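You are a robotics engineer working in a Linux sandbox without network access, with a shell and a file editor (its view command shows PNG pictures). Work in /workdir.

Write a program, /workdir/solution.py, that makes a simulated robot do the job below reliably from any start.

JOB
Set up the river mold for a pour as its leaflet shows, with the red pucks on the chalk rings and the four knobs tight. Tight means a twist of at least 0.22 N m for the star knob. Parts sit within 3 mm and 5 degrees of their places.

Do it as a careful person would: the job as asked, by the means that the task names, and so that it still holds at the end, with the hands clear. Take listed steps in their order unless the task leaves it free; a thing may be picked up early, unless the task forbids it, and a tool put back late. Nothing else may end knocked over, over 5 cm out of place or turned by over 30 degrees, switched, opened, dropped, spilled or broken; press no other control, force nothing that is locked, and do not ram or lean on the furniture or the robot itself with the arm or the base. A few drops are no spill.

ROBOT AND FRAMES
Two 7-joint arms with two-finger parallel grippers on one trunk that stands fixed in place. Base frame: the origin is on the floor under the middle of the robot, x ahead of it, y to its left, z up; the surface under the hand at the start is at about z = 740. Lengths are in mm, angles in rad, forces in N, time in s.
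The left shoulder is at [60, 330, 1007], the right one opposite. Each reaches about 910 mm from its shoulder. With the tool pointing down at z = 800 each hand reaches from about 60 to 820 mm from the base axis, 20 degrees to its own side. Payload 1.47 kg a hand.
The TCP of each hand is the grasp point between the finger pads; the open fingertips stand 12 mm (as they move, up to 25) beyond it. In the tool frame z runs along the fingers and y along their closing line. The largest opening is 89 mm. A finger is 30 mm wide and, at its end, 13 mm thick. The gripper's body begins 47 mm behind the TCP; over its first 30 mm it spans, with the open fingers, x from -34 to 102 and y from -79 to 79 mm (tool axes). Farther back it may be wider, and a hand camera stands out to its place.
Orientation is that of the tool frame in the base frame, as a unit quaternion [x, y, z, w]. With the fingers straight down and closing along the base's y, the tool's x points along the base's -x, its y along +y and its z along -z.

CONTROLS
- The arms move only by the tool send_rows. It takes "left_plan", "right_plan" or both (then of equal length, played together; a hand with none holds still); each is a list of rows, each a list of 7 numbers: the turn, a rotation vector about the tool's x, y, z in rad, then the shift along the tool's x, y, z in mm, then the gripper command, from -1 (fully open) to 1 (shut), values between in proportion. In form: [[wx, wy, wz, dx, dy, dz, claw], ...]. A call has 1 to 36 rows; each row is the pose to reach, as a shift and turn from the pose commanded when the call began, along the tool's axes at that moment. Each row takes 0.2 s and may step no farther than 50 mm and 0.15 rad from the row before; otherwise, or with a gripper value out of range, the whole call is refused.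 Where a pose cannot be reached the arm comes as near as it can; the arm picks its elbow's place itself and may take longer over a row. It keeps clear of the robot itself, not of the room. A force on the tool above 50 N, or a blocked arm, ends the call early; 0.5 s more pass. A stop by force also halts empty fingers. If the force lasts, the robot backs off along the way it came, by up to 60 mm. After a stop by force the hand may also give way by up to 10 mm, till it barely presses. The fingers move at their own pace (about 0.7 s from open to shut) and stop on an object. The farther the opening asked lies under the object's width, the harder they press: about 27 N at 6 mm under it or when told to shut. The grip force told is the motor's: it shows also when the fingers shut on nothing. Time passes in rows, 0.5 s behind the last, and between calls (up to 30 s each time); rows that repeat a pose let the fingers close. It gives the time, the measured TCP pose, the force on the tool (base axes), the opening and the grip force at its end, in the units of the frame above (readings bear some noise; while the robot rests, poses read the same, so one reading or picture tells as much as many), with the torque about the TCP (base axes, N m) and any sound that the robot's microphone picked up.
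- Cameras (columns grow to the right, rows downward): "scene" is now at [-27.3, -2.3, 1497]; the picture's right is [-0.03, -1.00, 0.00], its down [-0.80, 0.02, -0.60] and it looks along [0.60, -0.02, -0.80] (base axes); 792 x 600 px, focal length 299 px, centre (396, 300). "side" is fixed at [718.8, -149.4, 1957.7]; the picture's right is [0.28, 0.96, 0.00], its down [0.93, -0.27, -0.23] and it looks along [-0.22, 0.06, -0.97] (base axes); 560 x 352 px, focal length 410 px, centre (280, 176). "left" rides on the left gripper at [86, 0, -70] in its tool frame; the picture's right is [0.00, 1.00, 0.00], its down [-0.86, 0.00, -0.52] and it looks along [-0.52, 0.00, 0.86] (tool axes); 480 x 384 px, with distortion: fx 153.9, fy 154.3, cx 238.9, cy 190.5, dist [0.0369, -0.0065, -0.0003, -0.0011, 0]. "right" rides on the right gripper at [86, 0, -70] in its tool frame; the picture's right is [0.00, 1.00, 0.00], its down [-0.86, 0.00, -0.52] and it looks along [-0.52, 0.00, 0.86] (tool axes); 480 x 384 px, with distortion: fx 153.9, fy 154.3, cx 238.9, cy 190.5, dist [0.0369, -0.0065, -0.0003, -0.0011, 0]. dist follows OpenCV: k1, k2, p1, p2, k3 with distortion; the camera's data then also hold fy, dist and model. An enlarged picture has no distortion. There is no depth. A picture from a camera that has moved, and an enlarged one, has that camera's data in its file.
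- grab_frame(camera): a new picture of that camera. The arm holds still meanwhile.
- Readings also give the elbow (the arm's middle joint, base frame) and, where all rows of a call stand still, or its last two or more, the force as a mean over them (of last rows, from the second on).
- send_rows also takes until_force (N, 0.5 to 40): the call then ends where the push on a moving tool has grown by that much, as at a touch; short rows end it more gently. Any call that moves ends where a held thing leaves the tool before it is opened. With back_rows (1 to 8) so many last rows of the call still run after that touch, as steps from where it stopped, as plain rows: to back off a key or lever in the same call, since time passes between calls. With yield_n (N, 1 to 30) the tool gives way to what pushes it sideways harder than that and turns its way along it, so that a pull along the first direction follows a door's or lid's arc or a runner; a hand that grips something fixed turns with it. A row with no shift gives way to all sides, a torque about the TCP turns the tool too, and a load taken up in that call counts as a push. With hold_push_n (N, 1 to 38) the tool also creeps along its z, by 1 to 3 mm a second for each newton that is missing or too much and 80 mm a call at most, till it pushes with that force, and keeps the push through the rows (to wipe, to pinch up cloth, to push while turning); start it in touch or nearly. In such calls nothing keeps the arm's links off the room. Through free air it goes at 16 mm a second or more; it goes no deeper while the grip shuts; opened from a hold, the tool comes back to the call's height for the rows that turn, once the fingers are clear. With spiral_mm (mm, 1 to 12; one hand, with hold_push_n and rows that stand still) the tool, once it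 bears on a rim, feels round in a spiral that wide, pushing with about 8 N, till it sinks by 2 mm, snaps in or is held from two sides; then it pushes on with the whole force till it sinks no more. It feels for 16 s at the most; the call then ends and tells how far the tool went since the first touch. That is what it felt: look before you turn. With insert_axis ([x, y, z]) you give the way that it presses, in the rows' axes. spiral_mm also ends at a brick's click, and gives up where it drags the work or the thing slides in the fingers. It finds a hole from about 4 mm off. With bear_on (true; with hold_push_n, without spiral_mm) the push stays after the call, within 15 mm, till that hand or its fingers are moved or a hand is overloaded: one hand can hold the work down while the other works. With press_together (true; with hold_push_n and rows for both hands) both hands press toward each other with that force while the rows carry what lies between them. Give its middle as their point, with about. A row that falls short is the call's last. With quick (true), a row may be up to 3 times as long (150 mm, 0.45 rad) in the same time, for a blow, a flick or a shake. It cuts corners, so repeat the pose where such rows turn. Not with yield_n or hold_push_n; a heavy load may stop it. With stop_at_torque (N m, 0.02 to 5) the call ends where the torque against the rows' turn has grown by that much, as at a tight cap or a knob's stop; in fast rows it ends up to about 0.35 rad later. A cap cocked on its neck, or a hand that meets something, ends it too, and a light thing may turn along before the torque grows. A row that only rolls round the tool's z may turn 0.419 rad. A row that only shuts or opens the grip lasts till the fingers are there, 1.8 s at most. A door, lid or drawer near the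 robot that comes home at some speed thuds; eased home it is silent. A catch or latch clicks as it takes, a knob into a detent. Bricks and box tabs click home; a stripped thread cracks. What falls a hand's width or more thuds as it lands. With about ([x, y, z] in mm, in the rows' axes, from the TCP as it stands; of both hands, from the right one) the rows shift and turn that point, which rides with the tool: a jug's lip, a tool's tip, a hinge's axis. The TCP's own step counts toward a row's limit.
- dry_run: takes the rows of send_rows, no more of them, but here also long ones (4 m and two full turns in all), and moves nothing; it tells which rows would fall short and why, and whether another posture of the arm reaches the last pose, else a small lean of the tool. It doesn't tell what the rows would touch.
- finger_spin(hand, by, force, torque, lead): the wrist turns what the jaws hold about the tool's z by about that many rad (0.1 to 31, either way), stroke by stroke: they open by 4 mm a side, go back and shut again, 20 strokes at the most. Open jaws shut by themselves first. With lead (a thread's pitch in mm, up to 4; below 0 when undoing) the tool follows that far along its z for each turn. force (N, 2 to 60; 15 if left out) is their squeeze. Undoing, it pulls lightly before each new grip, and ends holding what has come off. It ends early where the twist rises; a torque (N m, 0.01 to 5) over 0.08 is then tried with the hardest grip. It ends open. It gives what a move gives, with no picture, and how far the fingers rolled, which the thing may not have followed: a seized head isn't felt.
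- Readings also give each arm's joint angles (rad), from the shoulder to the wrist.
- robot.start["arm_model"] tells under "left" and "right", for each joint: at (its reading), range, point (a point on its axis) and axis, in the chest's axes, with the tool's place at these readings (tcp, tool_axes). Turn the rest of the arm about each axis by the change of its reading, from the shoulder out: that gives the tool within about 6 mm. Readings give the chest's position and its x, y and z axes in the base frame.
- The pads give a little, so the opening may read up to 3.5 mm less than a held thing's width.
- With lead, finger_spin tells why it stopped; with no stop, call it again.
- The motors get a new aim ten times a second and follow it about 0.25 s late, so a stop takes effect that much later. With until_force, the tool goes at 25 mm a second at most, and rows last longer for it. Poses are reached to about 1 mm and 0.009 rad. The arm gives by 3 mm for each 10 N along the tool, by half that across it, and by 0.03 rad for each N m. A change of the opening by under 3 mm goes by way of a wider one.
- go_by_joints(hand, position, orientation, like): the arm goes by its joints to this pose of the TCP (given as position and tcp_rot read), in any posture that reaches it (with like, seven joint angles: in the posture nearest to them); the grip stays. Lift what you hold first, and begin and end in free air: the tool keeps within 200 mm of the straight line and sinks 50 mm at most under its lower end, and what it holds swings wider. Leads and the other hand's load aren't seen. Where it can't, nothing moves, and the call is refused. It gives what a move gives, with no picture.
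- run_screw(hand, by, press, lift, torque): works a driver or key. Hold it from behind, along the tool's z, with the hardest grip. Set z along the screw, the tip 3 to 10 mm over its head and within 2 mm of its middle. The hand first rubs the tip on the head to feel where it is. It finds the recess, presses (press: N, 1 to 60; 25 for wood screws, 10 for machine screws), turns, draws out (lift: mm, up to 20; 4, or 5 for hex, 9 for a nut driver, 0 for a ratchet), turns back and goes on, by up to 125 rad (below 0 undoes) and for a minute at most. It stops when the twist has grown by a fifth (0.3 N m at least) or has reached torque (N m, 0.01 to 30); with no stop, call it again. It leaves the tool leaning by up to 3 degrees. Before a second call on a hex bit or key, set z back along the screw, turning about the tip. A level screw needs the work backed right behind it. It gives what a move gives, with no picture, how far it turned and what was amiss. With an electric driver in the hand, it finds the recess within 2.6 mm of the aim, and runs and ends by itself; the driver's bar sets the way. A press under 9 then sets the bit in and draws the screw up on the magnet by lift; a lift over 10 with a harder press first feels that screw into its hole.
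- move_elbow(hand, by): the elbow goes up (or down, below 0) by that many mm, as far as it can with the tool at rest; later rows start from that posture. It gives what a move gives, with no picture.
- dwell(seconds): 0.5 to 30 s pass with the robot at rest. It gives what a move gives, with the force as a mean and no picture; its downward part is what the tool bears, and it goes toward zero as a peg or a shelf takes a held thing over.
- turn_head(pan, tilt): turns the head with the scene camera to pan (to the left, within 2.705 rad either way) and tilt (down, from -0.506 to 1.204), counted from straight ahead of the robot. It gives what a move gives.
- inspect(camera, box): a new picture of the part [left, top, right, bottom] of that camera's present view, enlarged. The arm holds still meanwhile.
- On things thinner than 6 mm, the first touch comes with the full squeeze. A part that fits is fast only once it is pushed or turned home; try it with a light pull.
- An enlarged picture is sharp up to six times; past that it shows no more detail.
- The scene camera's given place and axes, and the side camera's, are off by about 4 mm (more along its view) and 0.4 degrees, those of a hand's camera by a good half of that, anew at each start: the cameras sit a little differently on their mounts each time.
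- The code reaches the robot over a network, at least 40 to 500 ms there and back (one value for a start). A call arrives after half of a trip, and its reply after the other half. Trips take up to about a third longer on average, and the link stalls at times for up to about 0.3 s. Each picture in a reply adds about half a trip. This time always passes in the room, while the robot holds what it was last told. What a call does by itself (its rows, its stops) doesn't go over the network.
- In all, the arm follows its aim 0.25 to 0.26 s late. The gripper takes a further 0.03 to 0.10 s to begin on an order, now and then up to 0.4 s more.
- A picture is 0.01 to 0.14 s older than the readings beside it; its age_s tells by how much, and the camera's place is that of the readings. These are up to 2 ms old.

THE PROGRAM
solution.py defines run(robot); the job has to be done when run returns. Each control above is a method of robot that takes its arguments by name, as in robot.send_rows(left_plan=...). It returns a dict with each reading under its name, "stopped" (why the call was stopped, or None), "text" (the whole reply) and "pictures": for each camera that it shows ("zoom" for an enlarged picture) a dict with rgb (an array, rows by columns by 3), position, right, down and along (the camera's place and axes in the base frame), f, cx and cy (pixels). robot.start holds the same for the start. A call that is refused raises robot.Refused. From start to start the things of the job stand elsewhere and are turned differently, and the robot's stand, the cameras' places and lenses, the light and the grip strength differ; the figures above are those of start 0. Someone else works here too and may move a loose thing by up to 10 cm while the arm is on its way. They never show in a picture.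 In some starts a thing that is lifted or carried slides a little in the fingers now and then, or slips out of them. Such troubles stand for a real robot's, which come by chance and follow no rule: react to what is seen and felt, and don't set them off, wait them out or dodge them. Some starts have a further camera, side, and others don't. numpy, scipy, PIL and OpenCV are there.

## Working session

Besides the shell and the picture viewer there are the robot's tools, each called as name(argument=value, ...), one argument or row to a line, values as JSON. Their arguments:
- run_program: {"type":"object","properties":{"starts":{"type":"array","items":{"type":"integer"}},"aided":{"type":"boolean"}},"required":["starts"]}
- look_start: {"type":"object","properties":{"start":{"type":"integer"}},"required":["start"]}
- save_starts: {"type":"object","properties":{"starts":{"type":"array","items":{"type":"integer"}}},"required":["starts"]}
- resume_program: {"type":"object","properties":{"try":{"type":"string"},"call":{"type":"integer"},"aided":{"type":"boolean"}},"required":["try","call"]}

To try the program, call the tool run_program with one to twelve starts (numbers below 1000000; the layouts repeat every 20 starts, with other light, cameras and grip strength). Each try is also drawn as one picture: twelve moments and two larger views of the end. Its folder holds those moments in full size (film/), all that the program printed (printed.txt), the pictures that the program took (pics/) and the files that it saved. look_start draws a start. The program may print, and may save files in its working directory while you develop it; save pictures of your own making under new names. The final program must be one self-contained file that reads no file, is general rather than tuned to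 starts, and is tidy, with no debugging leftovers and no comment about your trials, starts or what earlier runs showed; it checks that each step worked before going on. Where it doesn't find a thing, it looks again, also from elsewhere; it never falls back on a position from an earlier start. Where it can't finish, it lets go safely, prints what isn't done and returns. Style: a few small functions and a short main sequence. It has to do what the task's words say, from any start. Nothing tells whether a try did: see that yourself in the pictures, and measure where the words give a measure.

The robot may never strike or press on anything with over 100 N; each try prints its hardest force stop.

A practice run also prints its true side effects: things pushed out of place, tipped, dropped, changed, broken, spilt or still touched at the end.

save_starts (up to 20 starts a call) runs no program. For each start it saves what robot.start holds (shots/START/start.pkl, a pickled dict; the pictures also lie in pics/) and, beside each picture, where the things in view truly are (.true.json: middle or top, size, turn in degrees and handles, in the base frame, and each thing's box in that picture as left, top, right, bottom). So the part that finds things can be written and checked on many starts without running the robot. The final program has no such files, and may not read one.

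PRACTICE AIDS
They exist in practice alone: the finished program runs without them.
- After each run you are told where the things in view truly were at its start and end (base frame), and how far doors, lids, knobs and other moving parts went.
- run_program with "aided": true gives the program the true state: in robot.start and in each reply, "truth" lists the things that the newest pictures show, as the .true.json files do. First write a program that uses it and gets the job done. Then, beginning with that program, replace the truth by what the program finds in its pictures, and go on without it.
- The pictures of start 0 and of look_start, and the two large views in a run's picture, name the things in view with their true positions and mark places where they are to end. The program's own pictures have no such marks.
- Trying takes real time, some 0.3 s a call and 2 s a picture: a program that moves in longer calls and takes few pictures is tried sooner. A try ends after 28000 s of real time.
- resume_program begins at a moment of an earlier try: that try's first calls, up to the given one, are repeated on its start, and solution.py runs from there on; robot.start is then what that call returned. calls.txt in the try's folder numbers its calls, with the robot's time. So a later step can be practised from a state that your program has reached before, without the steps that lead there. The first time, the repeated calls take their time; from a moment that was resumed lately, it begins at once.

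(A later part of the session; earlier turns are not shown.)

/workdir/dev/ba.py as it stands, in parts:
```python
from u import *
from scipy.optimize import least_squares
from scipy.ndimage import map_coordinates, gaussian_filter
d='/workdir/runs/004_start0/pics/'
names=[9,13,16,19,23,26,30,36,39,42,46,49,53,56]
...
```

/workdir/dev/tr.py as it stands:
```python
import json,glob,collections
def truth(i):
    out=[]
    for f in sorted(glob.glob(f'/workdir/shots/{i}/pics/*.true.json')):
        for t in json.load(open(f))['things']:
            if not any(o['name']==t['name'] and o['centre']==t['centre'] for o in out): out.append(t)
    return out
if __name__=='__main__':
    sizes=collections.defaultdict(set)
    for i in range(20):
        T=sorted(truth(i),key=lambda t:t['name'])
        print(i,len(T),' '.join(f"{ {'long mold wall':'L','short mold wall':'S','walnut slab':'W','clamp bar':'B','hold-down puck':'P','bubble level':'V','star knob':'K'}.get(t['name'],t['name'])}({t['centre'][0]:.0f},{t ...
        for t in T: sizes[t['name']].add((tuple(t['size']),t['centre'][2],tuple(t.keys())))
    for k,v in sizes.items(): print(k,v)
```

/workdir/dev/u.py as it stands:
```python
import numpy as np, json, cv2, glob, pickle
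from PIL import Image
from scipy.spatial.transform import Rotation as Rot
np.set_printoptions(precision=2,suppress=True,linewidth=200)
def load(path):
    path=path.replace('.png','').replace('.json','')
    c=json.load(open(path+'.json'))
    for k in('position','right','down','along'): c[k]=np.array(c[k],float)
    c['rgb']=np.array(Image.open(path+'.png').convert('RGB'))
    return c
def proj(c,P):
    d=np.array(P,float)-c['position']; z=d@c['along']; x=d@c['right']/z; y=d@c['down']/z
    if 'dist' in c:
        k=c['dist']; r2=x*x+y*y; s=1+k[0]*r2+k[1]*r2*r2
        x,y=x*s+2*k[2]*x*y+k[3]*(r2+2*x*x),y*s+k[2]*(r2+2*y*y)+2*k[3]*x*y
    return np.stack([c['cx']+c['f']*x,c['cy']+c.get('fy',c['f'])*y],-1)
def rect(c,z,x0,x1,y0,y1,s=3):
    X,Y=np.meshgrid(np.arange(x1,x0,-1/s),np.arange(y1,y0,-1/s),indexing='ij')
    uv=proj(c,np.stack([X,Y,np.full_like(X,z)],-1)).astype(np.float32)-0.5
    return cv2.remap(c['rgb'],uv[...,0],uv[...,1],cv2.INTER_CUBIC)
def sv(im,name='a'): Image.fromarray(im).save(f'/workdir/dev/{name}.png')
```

run_program(
  starts=[15,2],
  aided=true,
)

```text
start 15: the program ran to its end; ended at 7 s after 7 calls; force stops 0; side effects: none; picture: runs/006_start15/film.png
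truly, at the start (base frame, mm): long mold wall middle [679.0, 173.0, 762.0], turned 14.0 degrees; short mold wall middle [432.0, -208.0, 762.0], turned 13.0 degrees; walnut slab middle [581.0, -426.0, 751.0], turned -175.0 degrees; clamp bar middle [659.0, -602.0, 748.0], turned 99.0 degrees; long mold wall middle [590.0, 97.0, 762.0], turned 4.0 degrees; short mold wall middle [583.0, 291.0, 762.0], turned 95.0 degrees; walnut slab middle [600.0, -504.0, 751.0], turned -180.0 degrees; clamp bar middle [522.0, -689.0, 748.0], turned -104.0 degrees; hold-down puck middle [622.0, 10.0, 751.0], turned -145.0 degrees; hold-down puck middle [437.0, 287.0, 751.0], turned 68.0 degrees; hold-down puck middle [484.0, 312.0, 751.0], turned -83.0 degrees; hold-down puck middle [861.0, 33.0, 751.0], turned -112.0 degrees; bubble level middle [438.0, 183.0, 747.0], turned 24.0 degrees; star knob middle [735.0, -45.0, 750.0], turned -6.0 degrees; star knob middle [717.0, -192.0, 750.0], turned 24.0 degrees; star knob middle [733.0, -123.0, 750.0], turned 5.0 degrees
truly, at the end (base frame, mm): long mold wall middle [679.0, 173.0, 762.0], turned 14.0 degrees; short mold wall middle [432.0, -208.0, 762.0], turned 13.0 degrees; walnut slab middle [581.0, -426.0, 751.0], turned -175.0 degrees; clamp bar middle [659.0, -602.0, 748.0], turned 99.0 degrees; long mold wall middle [590.0, 97.0, 762.0], turned 4.0 degrees; short mold wall middle [583.0, 291.0, 762.0], turned 95.0 degrees; walnut slab middle [600.0, -504.0, 751.0], turned -180.0 degrees; clamp bar middle [522.0, -689.0, 748.0], turned -104.0 degrees; hold-down puck middle [622.0, 10.0, 751.0], turned -145.0 degrees; hold-down puck middle [437.0, 287.0, 751.0], turned 68.0 degrees; hold-down puck middle [484.0, 312.0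, 751.0], turned -83.0 degrees; hold-down puck middle [861.0, 33.0, 751.0], turned -112.0 degrees; bubble level middle [438.0, 183.0, 747.0], turned 24.0 degrees; star knob middle [735.0, -45.0, 750.0], turned -6.0 degrees; star knob middle [717.0, -192.0, 750.0], turned 24.0 degrees; star knob middle [733.0, -123.0, 750.0], turned 5.0 degrees
[-0.93 -0.67  0.    2.44  0.    1.37 -1.63] [-0.94 -0.68 -0.    2.45  0.    1.37 -1.64] 2.6
[-0.93 -0.67  0.    2.44  0.    1.37 -1.63] [-0.94 -0.67  0.01  2.44  0.    1.37 -1.63] 5.7

start 2: the program ran to its end; ended at 10 s after 7 calls; force stops 0; side effects: none; picture: runs/006_start2/film.png
truly, at the start (base frame, mm): long mold wall middle [714.0, 167.0, 762.0], turned 87.0 degrees; short mold wall middle [623.0, 471.0, 762.0], turned -149.0 degrees; walnut slab middle [490.0, -233.0, 751.0], turned -173.0 degrees; clamp bar middle [424.0, -421.0, 748.0], turned -82.0 degrees; long mold wall middle [517.0, 230.0, 762.0], turned 0.0 degrees; short mold wall middle [530.0, 383.0, 762.0], turned -94.0 degrees; walnut slab middle [598.0, -326.0, 751.0], turned 0.0 degrees; clamp bar middle [425.0, -553.0, 748.0], turned 72.0 degrees; hold-down puck middle [489.0, 152.0, 751.0], turned 147.0 degrees; hold-down puck middle [515.0, 466.0, 751.0], turned 20.0 degrees; hold-down puck middle [378.0, 427.0, 751.0], turned -87.0 degrees; hold-down puck middle [459.0, 427.0, 751.0], turned 102.0 degrees; bubble level middle [586.0, 178.0, 747.0], turned -95.0 degrees; star knob middle [636.0, 91.0, 750.0], turned -14.0 degrees; star knob middle [332.0, -10.0, 750.0], turned 173.0 degrees; star knob middle [639.0, -133.0, 750.0], turned 103.0 degrees
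truly, at the end (base frame, mm): long mold wall middle [714.0, 167.0, 762.0], turned 87.0 degrees; short mold wall middle [623.0, 471.0, 762.0], turned -149.0 degrees; walnut slab middle [490.0, -233.0, 751.0], turned -173.0 degrees; clamp bar middle [424.0, -421.0, 748.0], turned -82.0 degrees; long mold wall middle [517.0, 230.0, 762.0], turned 0.0 degrees; short mold wall middle [530.0, 383.0, 762.0], turned -94.0 degrees; walnut slab middle [598.0, -326.0, 751.0], turned 0.0 degrees; clamp bar middle [425.0, -553.0, 748.0], turned 72.0 degrees; hold-down puck middle [489.0, 152.0, 751.0], turned 147.0 degrees; hold-down puck middle [515.0, 466.0, 751.0], turned 20.0 degrees; hold-down puck middle [378.0, 427.0, 751.0], turned -87.0 degrees; hold-down puck middle [459.0, 427.0, 751.0], turned 102.0 degrees; bubble level middle [586.0, 178.0, 747.0], turned -95.0 degrees; star knob middle [636.0, 91.0, 750.0], turned -14.0 degrees; star knob middle [332.0, -10.0, 750.0], turned 173.0 degrees; star knob middle [639.0, -133.0, 750.0], turned 103.0 degrees
[-0.93 -0.67  0.    2.44  0.    1.37 -1.63] [-0.94 -0.67  0.    2.44  0.    1.37 -1.64] 2.7
[-0.93 -0.67  0.    2.44  0.    1.37 -1.63] [-0.93 -0.67  0.    2.44 -0.    1.37 -1.63] 6.4
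```

```bash
cd /workdir/dev; ls ../runs/006_start15/pics; cat > t.py <<'EOF'
from u import *
ims=[]
for s in (15,2):
    cs=[load(x) for x in sorted(glob.glob(f'/workdir/runs/006_start{s}/pics/*zoom.png'))]
    print([c['f'] for c in cs])
    ims.append(np.hstack([rect(c,740,250,1000,y0,y1,.9) for c,(y0,y1) in zip(cs,((170,640),(-300,170),(-800,-300)))]))
sv(np.vstack(ims))
EOF
python3 t.py
```

```text
000_left.json
000_left.png
000_right.json
000_right.png
000_scene.json
000_scene.png
000_side.json
000_side.png
005_scene.json
005_scene.png
006_zoom.json
006_zoom.png
007_zoom.json
007_zoom.png
008_zoom.json
008_zoom.png
[928.0, 968.7, 958.1]
[931.2, 969.5, 936.7]
```

View /workdir/dev/a.png

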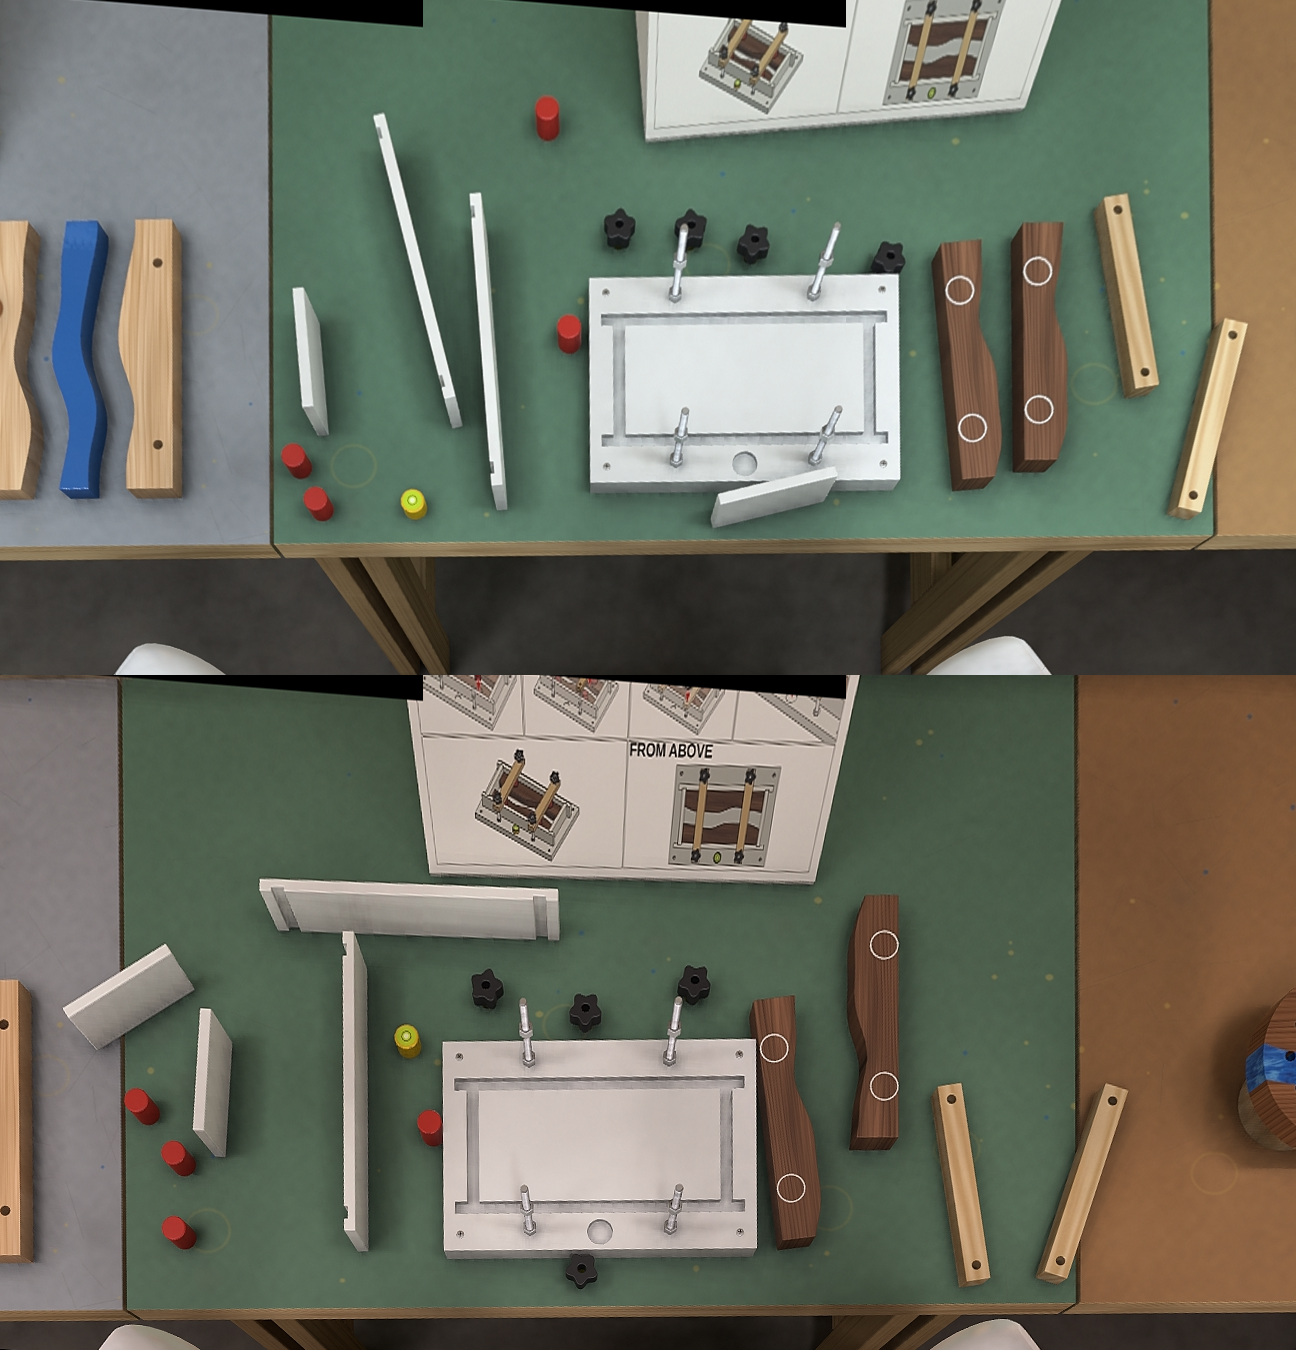

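```bash
mkdir -p /workdir/src; cd /workdir/src; cat > a_geom.py <<'EOF'
"""Sets up the river mold: walls, slabs, pucks, clamp bars, knobs and level, in the leaflet's order.

Lengths are in mm and angles in rad. A pose is a 4 x 4 matrix. A part's frame lies in the middle of
its top face with x along the part; the mold's frame lies in the middle of the base plate's top face,
with y along the plate and the level's pocket toward -x.
"""
import itertools
import math

import cv2
import numpy as np
from scipy.interpolate import PchipInterpolator
from scipy.spatial.transform import Rotation

PI = math.pi
TABLE = 740.0
UP = np.array([0.0, 0.0, 1.0])


# ---------------------------------------------------------------- poses

def pose(position=(0, 0, 0), turn=(0, 0, 0)):
    matrix = np.eye(4)
    matrix[:3, :3] = Rotation.from_rotvec(turn).as_matrix()
    matrix[:3, 3] = position
    return matrix


def flat(x=0.0, y=0.0, z=0.0, yaw=0.0):
    return pose((x, y, z), (0, 0, yaw))


def nudged(frame, step):
    """The frame shifted by step[:3] and turned by step[3:], in its own axes."""
    return frame @ pose(step[:3], step[3:])


def offset(frame, other):
    """The step that leads from one frame to the other."""
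    between = inverse(frame) @ other
    return np.r_[between[:3, 3], Rotation.from_matrix(between[:3, :3]).as_rotvec()]


def inverse(frame):
    return np.linalg.inv(frame)


def carry_points(frame, points):
    return np.asarray(points) @ frame[:3, :3].T + frame[:3, 3]


def raised(frame, by):
    return flat(z=by) @ frame


def yaw_of(frame):
    return math.atan2(frame[1, 0], frame[0, 0])


def wrap(angle, period=2 * PI):
    return (angle + period / 2) % period - period / 2


def norm(vectors):
    return np.linalg.norm(vectors, axis=-1)


def apart(frame, other):
    return norm(frame[:2, 3] - other[:2, 3])


def box(frame, low, high):
    """A solid: the pose of its middle and its half sizes."""
    low, high = np.array(low, float), np.array(high, float)
    return frame @ pose((low + high) / 2), np.abs(high - low) / 2


# ---------------------------------------------------------------- the kit

def rectangle(half_x, half_y):
    return np.array([(-half_x, -half_y), (half_x, -half_y), (half_x, half_y), (-half_x, half_y)], float)


def circle(radius, x=0.0, y=0.0, count=24):
    angles = np.arange(count) * 2 * PI / count
    return np.c_[x + radius * np.cos(angles), y + radius * np.sin(angles)]


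def along_outline(outline, spacing):
    """Points along a closed outline and its direction at each."""
    points, directions = [], []
    for start, end in zip(outline, np.roll(outline, -1, axis=0)):
        length = norm(end - start)
        count = max(1, round(length / spacing), 3 * (length > 10))
        points += [start + (end - start) * (i + 0.5) / count for i in range(count)]
        directions += [(end - start) / length] * count
    return np.array(points), np.array(directions)


class Shape:
    """An upright prism, with the points of its edges that a camera may see."""

    def __init__(self, name, outline, height, colour, stands_out, period, marks=(), side=None, spacing=5.0):
        self.name, self.outline, self.height, self.period = name, np.array(outline, float), height, period
        self.colour, self.stands_out = np.array(colour), np.array(stands_out, np.float32)
        self.half = np.abs(self.outline).max(axis=0)
        side = side or height
        edges = []
        for point, way in zip(*along_outline(self.outline, spacing)):
            outward = (way[1], -way[0], 0)
            edges.append(((*point, 0), (*way, 0), UP, outward))
            edges.append(((*point, -side), (*way, 0), -UP, outward))
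        for mark in marks:
            edges += [((*point, 0), (*way, 0), UP, UP) for point, way in zip(*along_outline(mark, spacing))]
        ways = np.roll(self.outline, -1, axis=0) - self.outline
        ways /= norm(ways)[:, None]
        for corner, before, after in zip(self.outline, np.roll(ways, 1, axis=0), ways):
            if before[0] * after[1] - before[1] * after[0] > 0.8:
                faces = (before[1], -before[0], 0), (after[1], -after[0], 0)
                edges += [((*corner, -z), UP, *faces) for z in np.arange(3, side - 2, 4)]
        self.points, self.ways, self.face_a, self.face_b = np.array(edges, float).transpose(1, 0, 2)

    def solid(self, frame):
        return box(frame, (*-self.half, -self.height), (*self.half, 0))


def long_wall_outline():
    notched = [(155, 6), (142.6, 6), (142.6, 2), (129.4, 2), (129.4, 6)]
    return [(-155, -6), (155, -6)] + notched + [(-x, y) for x, y in reversed(notched)]


def slab_outline():
    widths = {-129: 44.2, -100: 42.2, -75: 38.3, -44: 33.4, -20: 36.8, 0: 43.4, 22: 46.7,
              52: 46.0, 80: 46.6, 100: 43.2, 129: 35.0}
    x = np.linspace(129, -129, 44)
    live_edge = np.c_[x, PchipInterpolator(list(widths), list(widths.values()))(x) - 23.4]
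    return [(-129, -23.4), (129, -23.4), *live_edge]


def knob_outline():
    angles = np.arange(40) * 2 * PI / 40
    return (15.5 + 2.5 * np.cos(5 * angles))[:, None] * np.c_[np.cos(angles), np.sin(angles)]


def groove_outline():
    quarter = [(72.6, 155.6), (59.4, 155.6), (59.4, 142.6)]
    half = quarter + [(-x, y) for x, y in reversed(quarter)]
    return np.array(half + [(-x, -y) for x, y in half])


BRIGHT, REDDISH = (0.33, 0.33, 0.33), (1.5, -1.5, 0)
PLATE = Shape("base plate", rectangle(112, 168), 18, (1, 1, 1), BRIGHT, 2 * PI, spacing=6,
              marks=[groove_outline(), rectangle(59.4, 129.4), circle(13.6, -93)])
LONG_WALL = Shape("long wall", long_wall_outline(), 44, (1, 1, 1), BRIGHT, 2 * PI)
SHORT_WALL = Shape("short wall", rectangle(63.5, 6), 44, (1, 1, 1), BRIGHT, PI, spacing=4)
SLAB = Shape("slab", slab_outline(), 22, (0.55, 0.38, 0.3), REDDISH, 2 * PI,
             marks=[circle(r, x, -8.3) for x in (-75, 75) for r in (13.9, 15.3)])
PUCK = Shape("puck", circle(12.8), 22, (0.85, 0.22, 0.22), REDDISH, 0)
BAR = Shape("clamp bar", rectangle(106, 13), 16, (0.92, 0.78, 0.58), (1, 0, -0.3), PI,
            marks=[circle(5, x, count=12) for x in (-90, 90)])
KNOB = Shape("knob", knob_outline(), 20, (0.18, 0.18, 0.18), (0, -1.5, 0), 2 * PI / 5, side=10,
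             marks=[circle(4, count=12)])
LEVEL = Shape("level", circle(12.8), 15, (0.9, 0.92, 0.3), (0.6, 0.6, -1.2), 0)
KIT = {LONG_WALL: 2, SHORT_WALL: 2, SLAB: 2, PUCK: 4, BAR: 2, KNOB: 4, LEVEL: 1}

EOF
cat > b_vision.py <<'EOF'

# ---------------------------------------------------------------- seeing

class Picture:
    """An enlarged (undistorted) picture; frame is its camera's pose, with x right, y down and z along."""

    def __init__(self, data, mount=np.eye(4), white=(210, 210, 210)):
        self.given = np.eye(4)
        self.given[:3, :3] = Rotation.from_matrix(np.c_[data["right"], data["down"], data["along"]]).as_matrix()
        self.given[:3, 3] = data["position"]
        self.frame = self.given @ mount
        self.f, self.centre = data["f"], np.array([data["cx"], data["cy"]], float)
        self.size = np.array(data["rgb"].shape[1::-1])
        self.image = cv2.GaussianBlur(data["rgb"].astype(np.float32), (0, 0), 0.8) / np.float32(white)

    def project(self, points):
        local = carry_points(inverse(self.frame), points)
        return self.centre + self.f * local[..., :2] / np.maximum(local[..., 2:], 1e-3)

    def holds(self, pixels, margin=3):
        return ((pixels > margin) & (pixels < self.size - margin)).all(axis=-1)

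    def colours(self, pixels):
        pixels = np.clip(pixels - 0.5, -9, 9999).astype(np.float32)
        return cv2.remap(self.image, pixels[..., 0], pixels[..., 1], cv2.INTER_LINEAR, borderMode=cv2.BORDER_REPLICATE)

    def sees(self, points, solids):
        """Which points lie in the picture with none of the solids before them."""
        seen = self.holds(self.project(points))
        for frame, half in solids:
            into = inverse(frame)
            start = carry_points(into, points)
            ray = carry_points(into, self.frame[:3, 3]) - start + 1e-9
            first, second = (-half - start) / ray, (half - start) / ray
            enters = np.maximum(np.minimum(first, second).max(axis=1), 1.5 / norm(ray))
            seen &= enters > np.minimum(np.maximum(first, second).min(axis=1), 1)
        return seen


def edge_profiles(shape, frame, pictures, solids, reach):
    """For each visible edge point: how a step of the frame moves it across its edge (in pixels), the
    contrast found across that edge, and the size of a pixel there."""
    slopes, profiles, pixel_sizes = [np.zeros((0, 6))], [np.zeros((0, 2 * reach + 1))], [np.zeros(0)]
    for picture in pictures:
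        rays = carry_points(inverse(frame), picture.frame[:3, 3]) - shape.points
        facing = np.maximum((rays * shape.face_a).sum(axis=1), (rays * shape.face_b).sum(axis=1))
        keep = (facing > 0.03 * norm(rays)) & picture.sees(carry_points(frame, shape.points), solids)
        if not keep.any():
            continue
        points = shape.points[keep]
        pixels = picture.project(carry_points(frame, points))
        along = picture.project(carry_points(frame, points + 0.1 * shape.ways[keep])) - pixels
        along /= norm(along)[:, None] + 1e-9
        across = along[:, ::-1] * (1, -1)
        moved = [picture.project(carry_points(nudged(frame, step), points)) for step in np.eye(6) * 1e-4]
        slopes.append(((np.array(moved) - pixels) * across).sum(axis=2).T / 1e-4)
        line = pixels[:, None] + across[:, None] * np.arange(-reach - 1, reach + 2)[:, None]
        colours = sum(picture.colours(line + k * along[:, None]) for k in (-1.5, 0, 1.5)) / 3
        profiles.append(norm(colours[:, 2:] - colours[:, :-2]) / np.sqrt(norm(colours[:, 1:-1]) + 0.1))
        pixel_sizes.append(norm(rays[keep]) / picture.f)
    return np.vstack(slopes), np.vstack(profiles), np.concatenate(pixel_sizes)


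def edge_peaks(profiles):
    """The strength (0 to 1) of the edges in contrast profiles, and where exactly they lie."""
    left, middle, right = profiles[:, :-2], profiles[:, 1:-1], profiles[:, 2:]
    is_peak = (middle >= left) & (middle > right) & (middle > 0.015)
    shift = 0.5 * (left - right) / np.minimum(left - 2 * middle + right, -1e-9)
    return is_peak * middle / (middle + 0.08), np.arange(middle.shape[1]) - middle.shape[1] // 2 + shift * is_peak


def best_step(slopes, strength, spread):
    """The step within the spread that puts the most edge points on edges, searched coarse to fine."""
    best, width = np.zeros(6), 2.0 * spread
    gain = np.sqrt((slopes ** 2).mean(axis=0))
    rows, middle = np.arange(len(slopes)), strength.shape[1] // 2
    for _ in range(3):
        axes = np.argsort(-width * gain)[:3]
        counts = np.zeros(6, int)
        counts[axes] = np.minimum(np.ceil(width * gain)[axes], 7)
        pitch = width / np.maximum(counts, 1)
        steps = best + np.array(list(itertools.product(*[range(-n, n + 1) for n in counts]))) * pitch
        soft = strength.copy()
        tolerance = max(1, round(0.7 * (pitch * gain).max()))
        for _ in range(tolerance):
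            beside = np.maximum(np.roll(soft, 1, axis=1), np.roll(soft, -1, axis=1))
            soft = np.maximum(soft, beside * 0.6 ** (1 / tolerance))
        columns = np.clip(np.rint(steps @ slopes.T).astype(int) + middle, 0, 2 * middle)
        score = soft[rows, columns].mean(axis=1) - 0.004 * ((steps / spread) ** 2).sum(axis=1)
        best, width = steps[score.argmax()], np.where(counts > 0, 1.5 * pitch, width)
        if (width * gain).max() < 2:
            break
    return best


def fit(shape, guess, spread, pictures, solids=()):
    """The pose near the guess at which the shape's edges match the pictures, and the share that does.
    The spread tells, for each of the frame's shifts and turns, how far off the guess may be."""
    spread, frame, share = np.array(spread, float), guess, 0.0
    slopes = edge_profiles(shape, frame, pictures, solids, 1)[0]
    if len(slopes) < 10:
        return guess, 0.0
    reach = int(min(2.5 * np.percentile(norm(slopes * spread), 90) + 4, 150))
    slopes, profiles, _ = edge_profiles(shape, frame, pictures, solids, reach)
    frame = nudged(frame, best_step(slopes, edge_peaks(profiles)[0], spread))
    for window in (2.5, 1.5, 1.0, 0.8):
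        slopes, profiles, pixel_sizes = edge_profiles(shape, frame, pictures, solids, 8)
        if len(slopes) < 10:
            return guess, 0.0
        strength, places = edge_peaks(profiles)
        scale = window * np.maximum(1, 0.3 / pixel_sizes)[:, None]
        weights = strength / (1 + (places / scale) ** 2) ** 2
        rows, chosen = np.arange(len(slopes)), weights.argmax(axis=1)
        weights, misses = weights[rows, chosen], places[rows, chosen]
        normal = slopes.T @ (slopes * weights[:, None]) + np.diag(spread ** -2)
        frame = nudged(frame, np.linalg.solve(normal, slopes.T @ (weights * misses) + offset(frame, guess) / spread ** 2))
        share = np.minimum(weights / 0.3, 1).mean()
    return frame, share


def colour_match(shape, colours):
    """From 0 to 1: how like the shape's top the colours are."""
    ratio = np.log((colours + 0.08) / (shape.colour + 0.08))
    shade = ratio.mean(axis=-1)
    return np.exp(-(shade / 0.35) ** 2 - (norm(ratio - shade[..., None]) / 0.3) ** 2)


def top_colours(shape, frame, pictures, solids=()):
    rim, ways = along_outline(shape.outline, 8)
    points = carry_points(frame, np.c_[rim + 4.5 * ways[:, ::-1] * (-1, 1), np.zeros(len(rim))])
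    return np.vstack([p.colours(p.project(points)[None])[0][p.sees(points, solids)] for p in pictures])


def plan_view(pictures, area, z, pitch):
    """The pictures laid out on the plane at height z, with x down the rows and y along the columns."""
    x, y = np.meshgrid(np.arange(*area[0], pitch), np.arange(*area[1], pitch), indexing="ij")
    points = np.stack([x, y, np.full_like(x, z)], axis=-1)
    view, best = np.zeros(points.shape, np.float32), np.full(x.shape, -np.inf)
    for picture in pictures:
        pixels = picture.project(points)
        depth = np.minimum(pixels, picture.size - pixels).min(axis=-1)
        view[depth > best] = picture.colours(pixels)[depth > best]
        best = np.maximum(best, depth)
    return view


def candidates(shape, pictures, area, z, count):
    """Level poses with the top at height z at which the shape's outline and colour show best."""
    pitch = 2.0 if shape.half.max() > 30 else 1.0
    size = int(norm(shape.half) / pitch) + 2
    area = np.array(area, float) + np.array([-size, size]) * pitch
    view = plan_view(pictures, area, z, pitch)
    relief = cv2.GaussianBlur(view @ shape.stands_out, (0, 0), 0.7)
    slope = np.stack(np.gradient(relief), axis=-1)
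    slope = cv2.GaussianBlur(slope / (norm(slope)[..., None] + 0.04), (0, 0), 0.7)
    features = np.dstack([slope, colour_match(shape, view)]).astype(np.float32)
    rim, ways = along_outline(shape.outline, pitch)
    inward = ways[:, ::-1] * (-1, 1)
    period = PI if shape is LONG_WALL else shape.period
    scores, yaws = 0.0, 0.0
    for yaw in np.arange(0, period or 1e-3, 2.5 * pitch / norm(shape.half)):
        turn = flat(yaw=yaw)[:2, :2]
        template = np.zeros((2 * size + 1, 2 * size + 1, 3), np.float32)
        for depth, values in ((0, np.c_[inward @ turn.T, np.zeros(len(rim))]), (4.5, (0, 0, 0.4))):
            cells = np.rint((rim + depth * inward) @ turn.T / pitch).astype(int) + size
            np.add.at(template, tuple(cells.T), np.divide(values, len(rim)))
        score = cv2.matchTemplate(features, template, cv2.TM_CCORR)
        scores, yaws = np.maximum(scores, score), np.where(score > scores, yaw, yaws)
    tops = np.argwhere((scores == cv2.dilate(scores, np.ones((11, 11)))) & (scores > 0.4))
    tops = sorted(map(tuple, tops), key=lambda cell: -scores[cell])[:count]
    return [flat(*(area[:, 0] + (np.array(cell) + size) * pitch), z, yaws[cell]) for cell in tops], [scores[c] for c in tops]

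EOF
cat > ../dev/tv.py <<'EOF'
import sys,time,pickle,glob
sys.path.insert(0,'/workdir/dev')
from u import load,sv
from tr import truth
exec(open('/workdir/src/a_geom.py').read()+open('/workdir/src/b_vision.py').read())
np.set_printoptions(precision=2,suppress=True,linewidth=200)
NM={'long mold wall':LONG_WALL,'short mold wall':SHORT_WALL,'walnut slab':SLAB,'clamp bar':BAR,'hold-down puck':PUCK,'bubble level':LEVEL,'star knob':KNOB}
def tpose(t):
    sh=NM[t['name']]; yaw=np.radians(t['yaw'])+(PI/2 if sh in(SHORT_WALL,BAR) else 0)
    return flat(t['centre'][0],t['centre'][1],TABLE+sh.height,yaw)
if __name__=='__main__':
  cols={}
  for i in range(20):
    d=load(f'/workdir/shots/{i}/pics/000_scene'); p=Picture(d); t0=time.time()
    c,s=candidates(PLATE,[p],((400,700),(-350,150)),758,3)
    res=[fit(PLATE,g@flat(yaw=a),(3,3,3,.005,.005,.02),[p]) for g in c[:1] for a in(0,PI)]
    f,q=max(res,key=lambda r:r[1]); w=np.median(top_colours(PLATE,f,[p]),0)
    print(i,f[:3,3],round(np.degrees(yaw_of(f)),1),np.array(s),np.array([r[1] for r in res]),w*210,round(time.time()-t0,1))
    p=Picture(d,white=w*210)
    for t in truth(i):
        sh=NM[t['name']]; f,q=fit(sh,tpose(t),(4,4,.1,.001,.001,.02),[p])
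        if q>.7: cols.setdefault(sh.name,[]).append(np.median(top_colours(sh,f,[p]),0))
  for k,v in cols.items(): print(k,len(v),np.median(v,0),np.percentile(v,10,0),np.percentile(v,90,0))
EOF
cd ../dev; python3 tv.py
```

```text
0 [509.82 -83.98 759.46] 0.4 [1.11 0.71 0.7 ] [0.88 0.91] [218.45 213.06 207.  ] 3.2
1 [515.96  17.1  765.64] 0.6 [0.9  0.59 0.58] [0.92 0.95] [176.36 165.02 151.9 ] 3.2
2 [460.36 -24.77 767.44] 0.4 [1.05 0.72 0.71] [0.93 0.97] [198.28 187.28 181.78] 3.1
3 [467.36 -80.3  762.74] -0.1 [1.08 0.81 0.68] [0.91 0.95] [198.46 193.11 182.05] 3.2
4 [518.38 -28.12 765.09] -0.1 [1.03 0.74 0.69] [0.94 0.98] [182.33 180.39 175.15] 3.1
5 [468.73 -77.51 764.87] 0.1 [0.9  0.74 0.6 ] [0.9  0.94] [161.08 153.07 148.77] 3.1
6 [ 515.17 -177.39  764.76] -0.4 [1.08 0.76 0.7 ] [0.95 0.92] [194.11 195.65 189.69] 3.1
7 [ 554.13 -127.61  766.08] -0.3 [1.02 0.74 0.71] [0.89 0.92] [190.94 191.48 186.3 ] 3.0
8 [417.24 -28.22 760.46] 0.0 [1.07 0.81 0.73] [0.94 0.98] [204.81 203.38 183.79] 3.0
9 [ 567.94 -136.53  754.03] -0.2 [0.93 0.67 0.63] [0.88 0.84] [210.06 202.34 189.76] 2.9
10 [516.88 -33.88 765.97] 0.2 [1.09 0.7  0.7 ] [0.88 0.92] [208.88 207.05 191.5 ] 2.8
11 [461.51  16.73 758.82] 0.2 [1.12 0.75 0.74] [0.92 0.97] [208.95 202.   201.48] 2.9
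12 [560.24 -81.76 757.61] -0.5 [1.03 0.71 0.67] [0.86 0.89] [186.96 186.69 187.44] 2.9
13 [ 460.15 -133.99  763.07] -0.4 [1.09 0.74 0.73] [0.9  0.85] [207.82 197.01 185.4 ] 2.8
14 [ 508.86 -128.93  758.59] -0.1 [1.1  0.76 0.76] [0.91 0.95] [198.37 192.66 186.97] 2.9
15 [ 564.19 -182.23  759.23] 0.5 [1.05 0.7  0.64] [0.85 0.89] [217.97 223.29 222.68] 2.9
16 [461.04 -30.5  759.43] 0.4 [1.07 0.67 0.67] [0.85 0.89] [203.94 193.8  187.61] 3.0
17 [ 517.79 -130.58  752.72] -0.6 [1.05 0.83 0.75] [0.96 0.92] [213.69 201.54 195.02] 3.0
18 [465.11 -27.75 759.56] 0.3 [1.06 0.75 0.71] [0.84 0.88] [190.84 186.66 181.43] 3.1
19 [465.64 -35.73 761.09] -0.3 [1.11 0.92 0.77] [0.92 0.95] [199.46 200.43 197.32] 3.0
long wall 37 [1.1  1.1  1.09] [1.01 1.01 0.99] [1.15 1.17 1.17]
short wall 34 [1.1  1.11 1.1 ] [1.03 1.03 1.02] [1.19 1.2  1.22]
clamp bar 29 [0.91 0.77 0.6 ] [0.85 0.73 0.56] [0.95 0.82 0.63]
slab 31 [0.51 0.38 0.3 ] [0.47 0.35 0.28] [0.54 0.41 0.32]
puck 76 [0.86 0.32 0.28] [0.77 0.28 0.24] [0.93 0.36 0.32]
level 17 [0.94 0.98 0.36] [0.86 0.89 0.29] [1.   1.03 0.42]
knob 45 [0.2  0.22 0.2 ] [0.18 0.19 0.17] [0.23 0.24 0.24]
```

```bash
cd /workdir/src; python3 - <<'EOF'
s=open('a_geom.py').read()
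s=s.replace("from scipy.spatial.transform import Rotation","from scipy.optimize import least_squares\nfrom scipy.spatial import cKDTree\nfrom scipy.spatial.transform import Rotation")
s=s.replace("marks=(), side=None, spacing=5.0):","marks=(), spots=(), side=None, spacing=5.0):")
s=s.replace("""        side = side or height
""","""        self.spots = np.array(spots, float).reshape(-1, 2)
        rim, ways = along_outline(self.outline, 1.0)
        self.rim, self.outward = cKDTree(rim), ways[:, ::-1] * (1, -1)
        side = side or height
""")
s=s.replace("""        return box(frame, (*-self.half, -self.height), (*self.half, 0))
""","""        return box(frame, (*-self.half, -self.height), (*self.half, 0))

    def clearance(self, frame, points):
        \"\"\"How far the points keep beside or above the shape.\"\"\"
        local = carry_points(inverse(frame), points)
        local = local[(np.abs(local[:, :2]) < self.half + ROOMY).all(axis=1) & (local[:, 2] < ROOMY)]
        beside, nearest = self.rim.query(local[:, :2])
        beside *= np.sign(((local[:, :2] - self.rim.data[nearest]) * self.outward[nearest]).sum(axis=1))
        return np.maximum(beside, local[:, 2]).min(initial=ROOMY)
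""")
s=s.replace("TABLE = 740.0\n","TABLE = 740.0\nROOMY = 25.0\n")
s=s.replace('long_wall_outline(), 44, (1, 1, 1), BRIGHT, 2 * PI)','long_wall_outline(), 44, (1.1, 1.1, 1.1), BRIGHT, 2 * PI,\n                  spots=[(x, 4) for x in (-139, -136, -133, 133, 136, 139)])')
s=s.replace('rectangle(63.5, 6), 44, (1, 1, 1)','rectangle(63.5, 6), 44, (1.1, 1.1, 1.1)')
s=s.replace("(0.55, 0.38, 0.3)","(0.51, 0.38, 0.3)").replace("(0.85, 0.22, 0.22)","(0.86, 0.28, 0.26)").replace("(0.92, 0.78, 0.58)","(0.91, 0.77, 0.6)").replace("(0.18, 0.18, 0.18)","(0.19, 0.2, 0.19)").replace("(0.9, 0.92, 0.3)","(0.94, 0.98, 0.33)")
s=s.replace("for r in (13.9, 15.3)])","for r in (13.9, 15.3)],\n             spots=[circle(14.6, x, -8.3) for x in (-75, 75)])")
s=s.replace("for x in (-90, 90)])","for x in (-90, 90)], spots=[circle(2, x) for x in (-90, 90)])")
s=s.replace("KIT = {","""STUD = Shape("stud", circle(4, count=12), 72.5, (0.8, 0.8, 0.8), BRIGHT, 0)
NUT = Shape("nut", circle(7.5, count=12), 44, (0.8, 0.8, 0.8), BRIGHT, 0)
LEAFLET_FOOT = Shape("leaflet", rectangle(210, 12), 1, (1, 1, 1), BRIGHT, PI)
KIT = {""")
open('a_geom.py','w').write(s)
s=open('b_vision.py').read()
s=s.replace(", [scores[c] for c in tops]","")
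s+='''
def spot_contrast(shape, frame, pictures, solids):
    """How much the shape's notches, holes or rings stand out from its top."""
    points = carry_points(frame, np.c_[shape.spots, np.zeros(len(shape.spots))])
    spots = np.vstack([p.colours(p.project(points)[None])[0][p.sees(points, solids)] for p in pictures])
    top = top_colours(shape, frame, pictures, solids)
    return norm(spots - np.median(top, axis=0)).mean() if len(spots) and len(top) else 0.0


def likeness(shape, frame, share, pictures, solids):
    """From 0 to 1: how sure it is that the shape lies there, by its edges and its colour."""
    colours = top_colours(shape, frame, pictures, solids)
    return share * np.minimum(colour_match(shape, colours) / 0.4, 1).mean() if len(colours) else 0.0


def find(shape, pictures, area, z, solids, count):
    """The places, best first, where the shape stands with its top at height z, each with its likeness."""
    spread = (2.5, 2.5, 0.5, 0.002, 0.002, 2.0 / norm(shape.half) if shape.period else 1e-3)
    found = []
    for guess in candidates(shape, pictures, area, z, count):
        frame, share = fit(shape, guess, spread, pictures, solids)
        if shape is LONG_WALL:
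            frame = max((frame, frame @ flat(yaw=PI)), key=lambda f: spot_contrast(shape, f, pictures, solids))
            frame, share = fit(shape, frame, spread, pictures, solids)
        found.append((likeness(shape, frame, share, pictures, solids), frame))
    return sorted(found, key=lambda entry: -entry[0])

'''
open('b_vision.py','w').write(s)
EOF
cat > ../dev/t.py <<'EOF'
from tv import *
for i in (15,2):
    ds=[load(x) for x in sorted(glob.glob(f'/workdir/runs/006_start{i}/pics/*zoom.png'))]
    ps=[Picture(d) for d in ds]
    c=candidates(PLATE,ps,((400,700),(-350,150)),758,3)
    f,q=max([fit(PLATE,g@flat(yaw=a),(3,3,3,.005,.005,.02),ps) for g in c[:1] for a in(0,PI)],key=lambda r:r[1]); w=np.median(top_colours(PLATE,f,ps),0)*210
    mold=flat(f[0,3],f[1,3],758.3,yaw_of(f))
    ps=[Picture(d,white=w) for d in ds]
    for p in ps: p.frame=mold@inverse(f)@p.frame
    print(i,mold[:3,3],q)
    for sh,n in KIT.items():
        t0=time.time()
        r=find(sh,ps,((260,900),(-780,620)),TABLE+sh.height,[PLATE.solid(mold)],n+6)
        print(sh.name,round(time.time()-t0,1),' '.join(f'{q:.2f}({g[0,3]:.0f},{g[1,3]:.0f},{np.degrees(yaw_of(g)):.0f})' for q,g in r))
        if sh is LONG_WALL: print([(round(spot_contrast(sh,g,ps,[]),2),round(spot_contrast(sh,g@flat(yaw=PI),ps,[]),2)) for q,g in r[:2]])
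    c=candidates(LEAFLET_FOOT,ps,((mold[0,3]+200,mold[0,3]+420),(mold[1,3]-200,mold[1,3]+200)),TABLE,3)
    print([(g[:2,3],np.degrees(yaw_of(g))) for g in c])
    LF=Shape('l',rectangle(210,148.5),3,(1,1,1),BRIGHT,PI)
    g=c[0]@flat(yaw=PI if yaw_of(c[0])>0 else 0)
    pp=Picture(load(f'/workdir/runs/006_start{i}/pics/005_scene'),white=w); pp.frame=mold@inverse(f)@pp.frame
    for a in (60,65,70,75,80):
        g2=g@pose((0,-12,0),(np.radians(a),0,0))@flat(0,148.5,0)
        f2,q=fit(LF,g2,(4,4,4,.05,.02,.005),[pp]+ps); print(a,q,np.degrees(np.arcsin(f2[2,1])),carry_points(f2,[0,-148.5,0]),carry_points(f2,[0,148.5,0]))
EOF
cd ../dev; python3 t.py
```

```text
15 [ 566.28 -182.35  758.3 ] 0.9139157515157339
long wall 3.8 0.97(677,170,14) 0.88(589,95,4) 0.79(652,164,-166) 0.69(563,93,4) 0.64(612,96,4) 0.46(648,-183,-90) 0.45(648,-169,-90) 0.44(621,-183,-90)
[(np.float32(0.72), np.float32(0.02)), (np.float32(0.79), np.float32(0.01))]
short wall 1.8 0.97(589,148,14) 0.93(613,154,14) 0.92(741,186,14) 0.92(766,193,14) 0.91(643,162,14) 0.90(699,176,14) 0.89(675,170,14) 0.89(498,88,4)
slab 6.9 0.81(601,-506,-180) 0.78(582,-428,-175) 0.26(752,-706,-180) 0.24(864,-705,-180) 0.23(840,-705,-180) 0.23(504,-505,-0) 0.17(630,-599,-172) 0.15(670,-593,-171)
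puck 0.7 0.83(435,283,-0) 0.79(482,307,-0) 0.78(621,8,-0) 0.75(859,32,-0) 0.27(837,31,0) 0.22(604,7,-0) 0.22(423,276,0) 0.18(470,299,0)
clamp bar 2.5 0.80(526,-690,166) 0.80(661,-603,9) 0.63(556,455,0) 0.61(589,456,0) 0.61(609,456,0) 0.60(641,456,0) 0.35(641,621,-2) 0.35(556,484,3)
knob 1.8 0.88(716,-194,24) 0.86(733,-47,64) 0.84(697,-340,28) 0.55(732,-125,8) 0.46(707,-191,23) 0.36(723,-47,66) 0.26(297,-475,62) 0.20(532,113,7) 0.12(278,-504,22) 0.10(359,-25,35)
level 0.6 0.86(437,179,-0) 0.00(440,286,-0) 0.00(487,310,-0) 0.00(867,32,-0) 0.00(627,8,-0)
[(array([ 876.28, -288.35]), np.float64(93.97547632391235)), (array([984.28, -94.35]), np.float64(177.05524524795078)), (array([ 984.28, -294.35]), np.float64(168.88346469804537))]
60 0.87964817218765 60.62649439079978 [ 864.39 -286.93  739.75] [1009.57 -274.94  998.57]
65 0.9625944075634558 59.57799687422933 [ 848.59 -283.61  753.26] [ 998.65 -273.73 1009.37]
70 0.9676058688840663 59.823478382427155 [ 847.86 -283.38  753.82] [ 996.83 -273.56 1010.57]
75 0.8444949328552779 65.2564510802833 [ 849.44 -281.95  752.36] [ 973.48 -273.71 1022.09]
80 0.5933559053607347 83.68608000039092 [ 872.1  -284.15  732.91] [ 904.7  -282.03 1028.11]
2 [460.55 -25.   758.3 ] 0.9882671360381935
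long wall 3.3 0.98(709,173,88) 0.94(511,235,0) 0.75(707,148,-92) 0.65(536,235,-180) 0.65(561,235,0) 0.47(546,-16,-90) 0.33(341,-32,-90) 0.30(341,-18,90)
[(np.float32(0.38), np.float32(0.03)), (np.float32(1.01), np.float32(0.08))]
short wall 1.8 0.92(523,388,177) 0.88(420,235,0) 0.82(602,236,0) 0.81(615,476,122) 0.81(705,82,88) 0.79(444,235,0) 0.77(576,236,0) 0.76(528,235,0)
slab 7.2 0.80(487,-228,-173) 0.80(594,-320,0) 0.27(832,-553,-180) 0.27(780,-553,-180) 0.26(812,-553,-180) 0.26(767,-553,-180) 0.25(667,-553,-180) 0.25(648,-557,-180)
puck 0.7 0.87(371,431,-0) 0.86(483,157,0) 0.84(451,431,-0) 0.83(507,471,-0) 0.17(439,419,0) 0.16(360,419,0) 0.14(493,458,0) 0.12(560,-211,-0) 0.11(520,-328,-0) 0.11(412,-229,-0)
clamp bar 2.5 0.92(421,-416,9) 0.86(422,-547,162) 0.56(365,-425,9) 0.51(383,-534,162) 0.40(503,238,0) 0.39(556,238,0) 0.39(476,238,0) 0.39(539,238,0)
knob 1.8 0.94(605,-10,34) 0.92(634,-127,31) 0.91(630,97,59) 0.89(328,-6,29) 0.89(328,-6,30) 0.49(626,-125,31) 0.47(597,-10,35) 0.44(622,95,58) 0.37(585,-12,68) 0.23(263,-495,32)
level 0.6 0.85(580,183,-0) 0.20(569,180,-0) 0.00(374,435,-0) 0.00(456,435,-0) 0.00(512,475,-0) 0.00(488,159,-0)
[(array([776.55, -51.  ]), np.float64(88.52762262397539)), (array([746.55, 139.  ]), np.float64(87.16565919899115)), (array([746.55, 159.  ]), np.float64(87.16565919899115))]
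60 0.8532093702015141 59.73104216087898 [758.59 -49.5  745.61] [ 908.25  -53.35 1002.12]
65 0.8633725344452045 59.908482680849424 [758.13 -49.64 746.12] [ 906.98  -54.02 1003.09]
70 0.8011389719149724 60.87682449060059 [750.11 -46.39 753.68] [ 894.61  -49.98 1013.13]
75 0.768083031717259 64.01913910547161 [749.67 -52.57 753.9 ] [ 879.7   -57.12 1020.89]
80 0.5591453784679219 84.13726144387257 [774.54 -49.04 730.4 ] [ 804.87  -49.71 1025.84]
```

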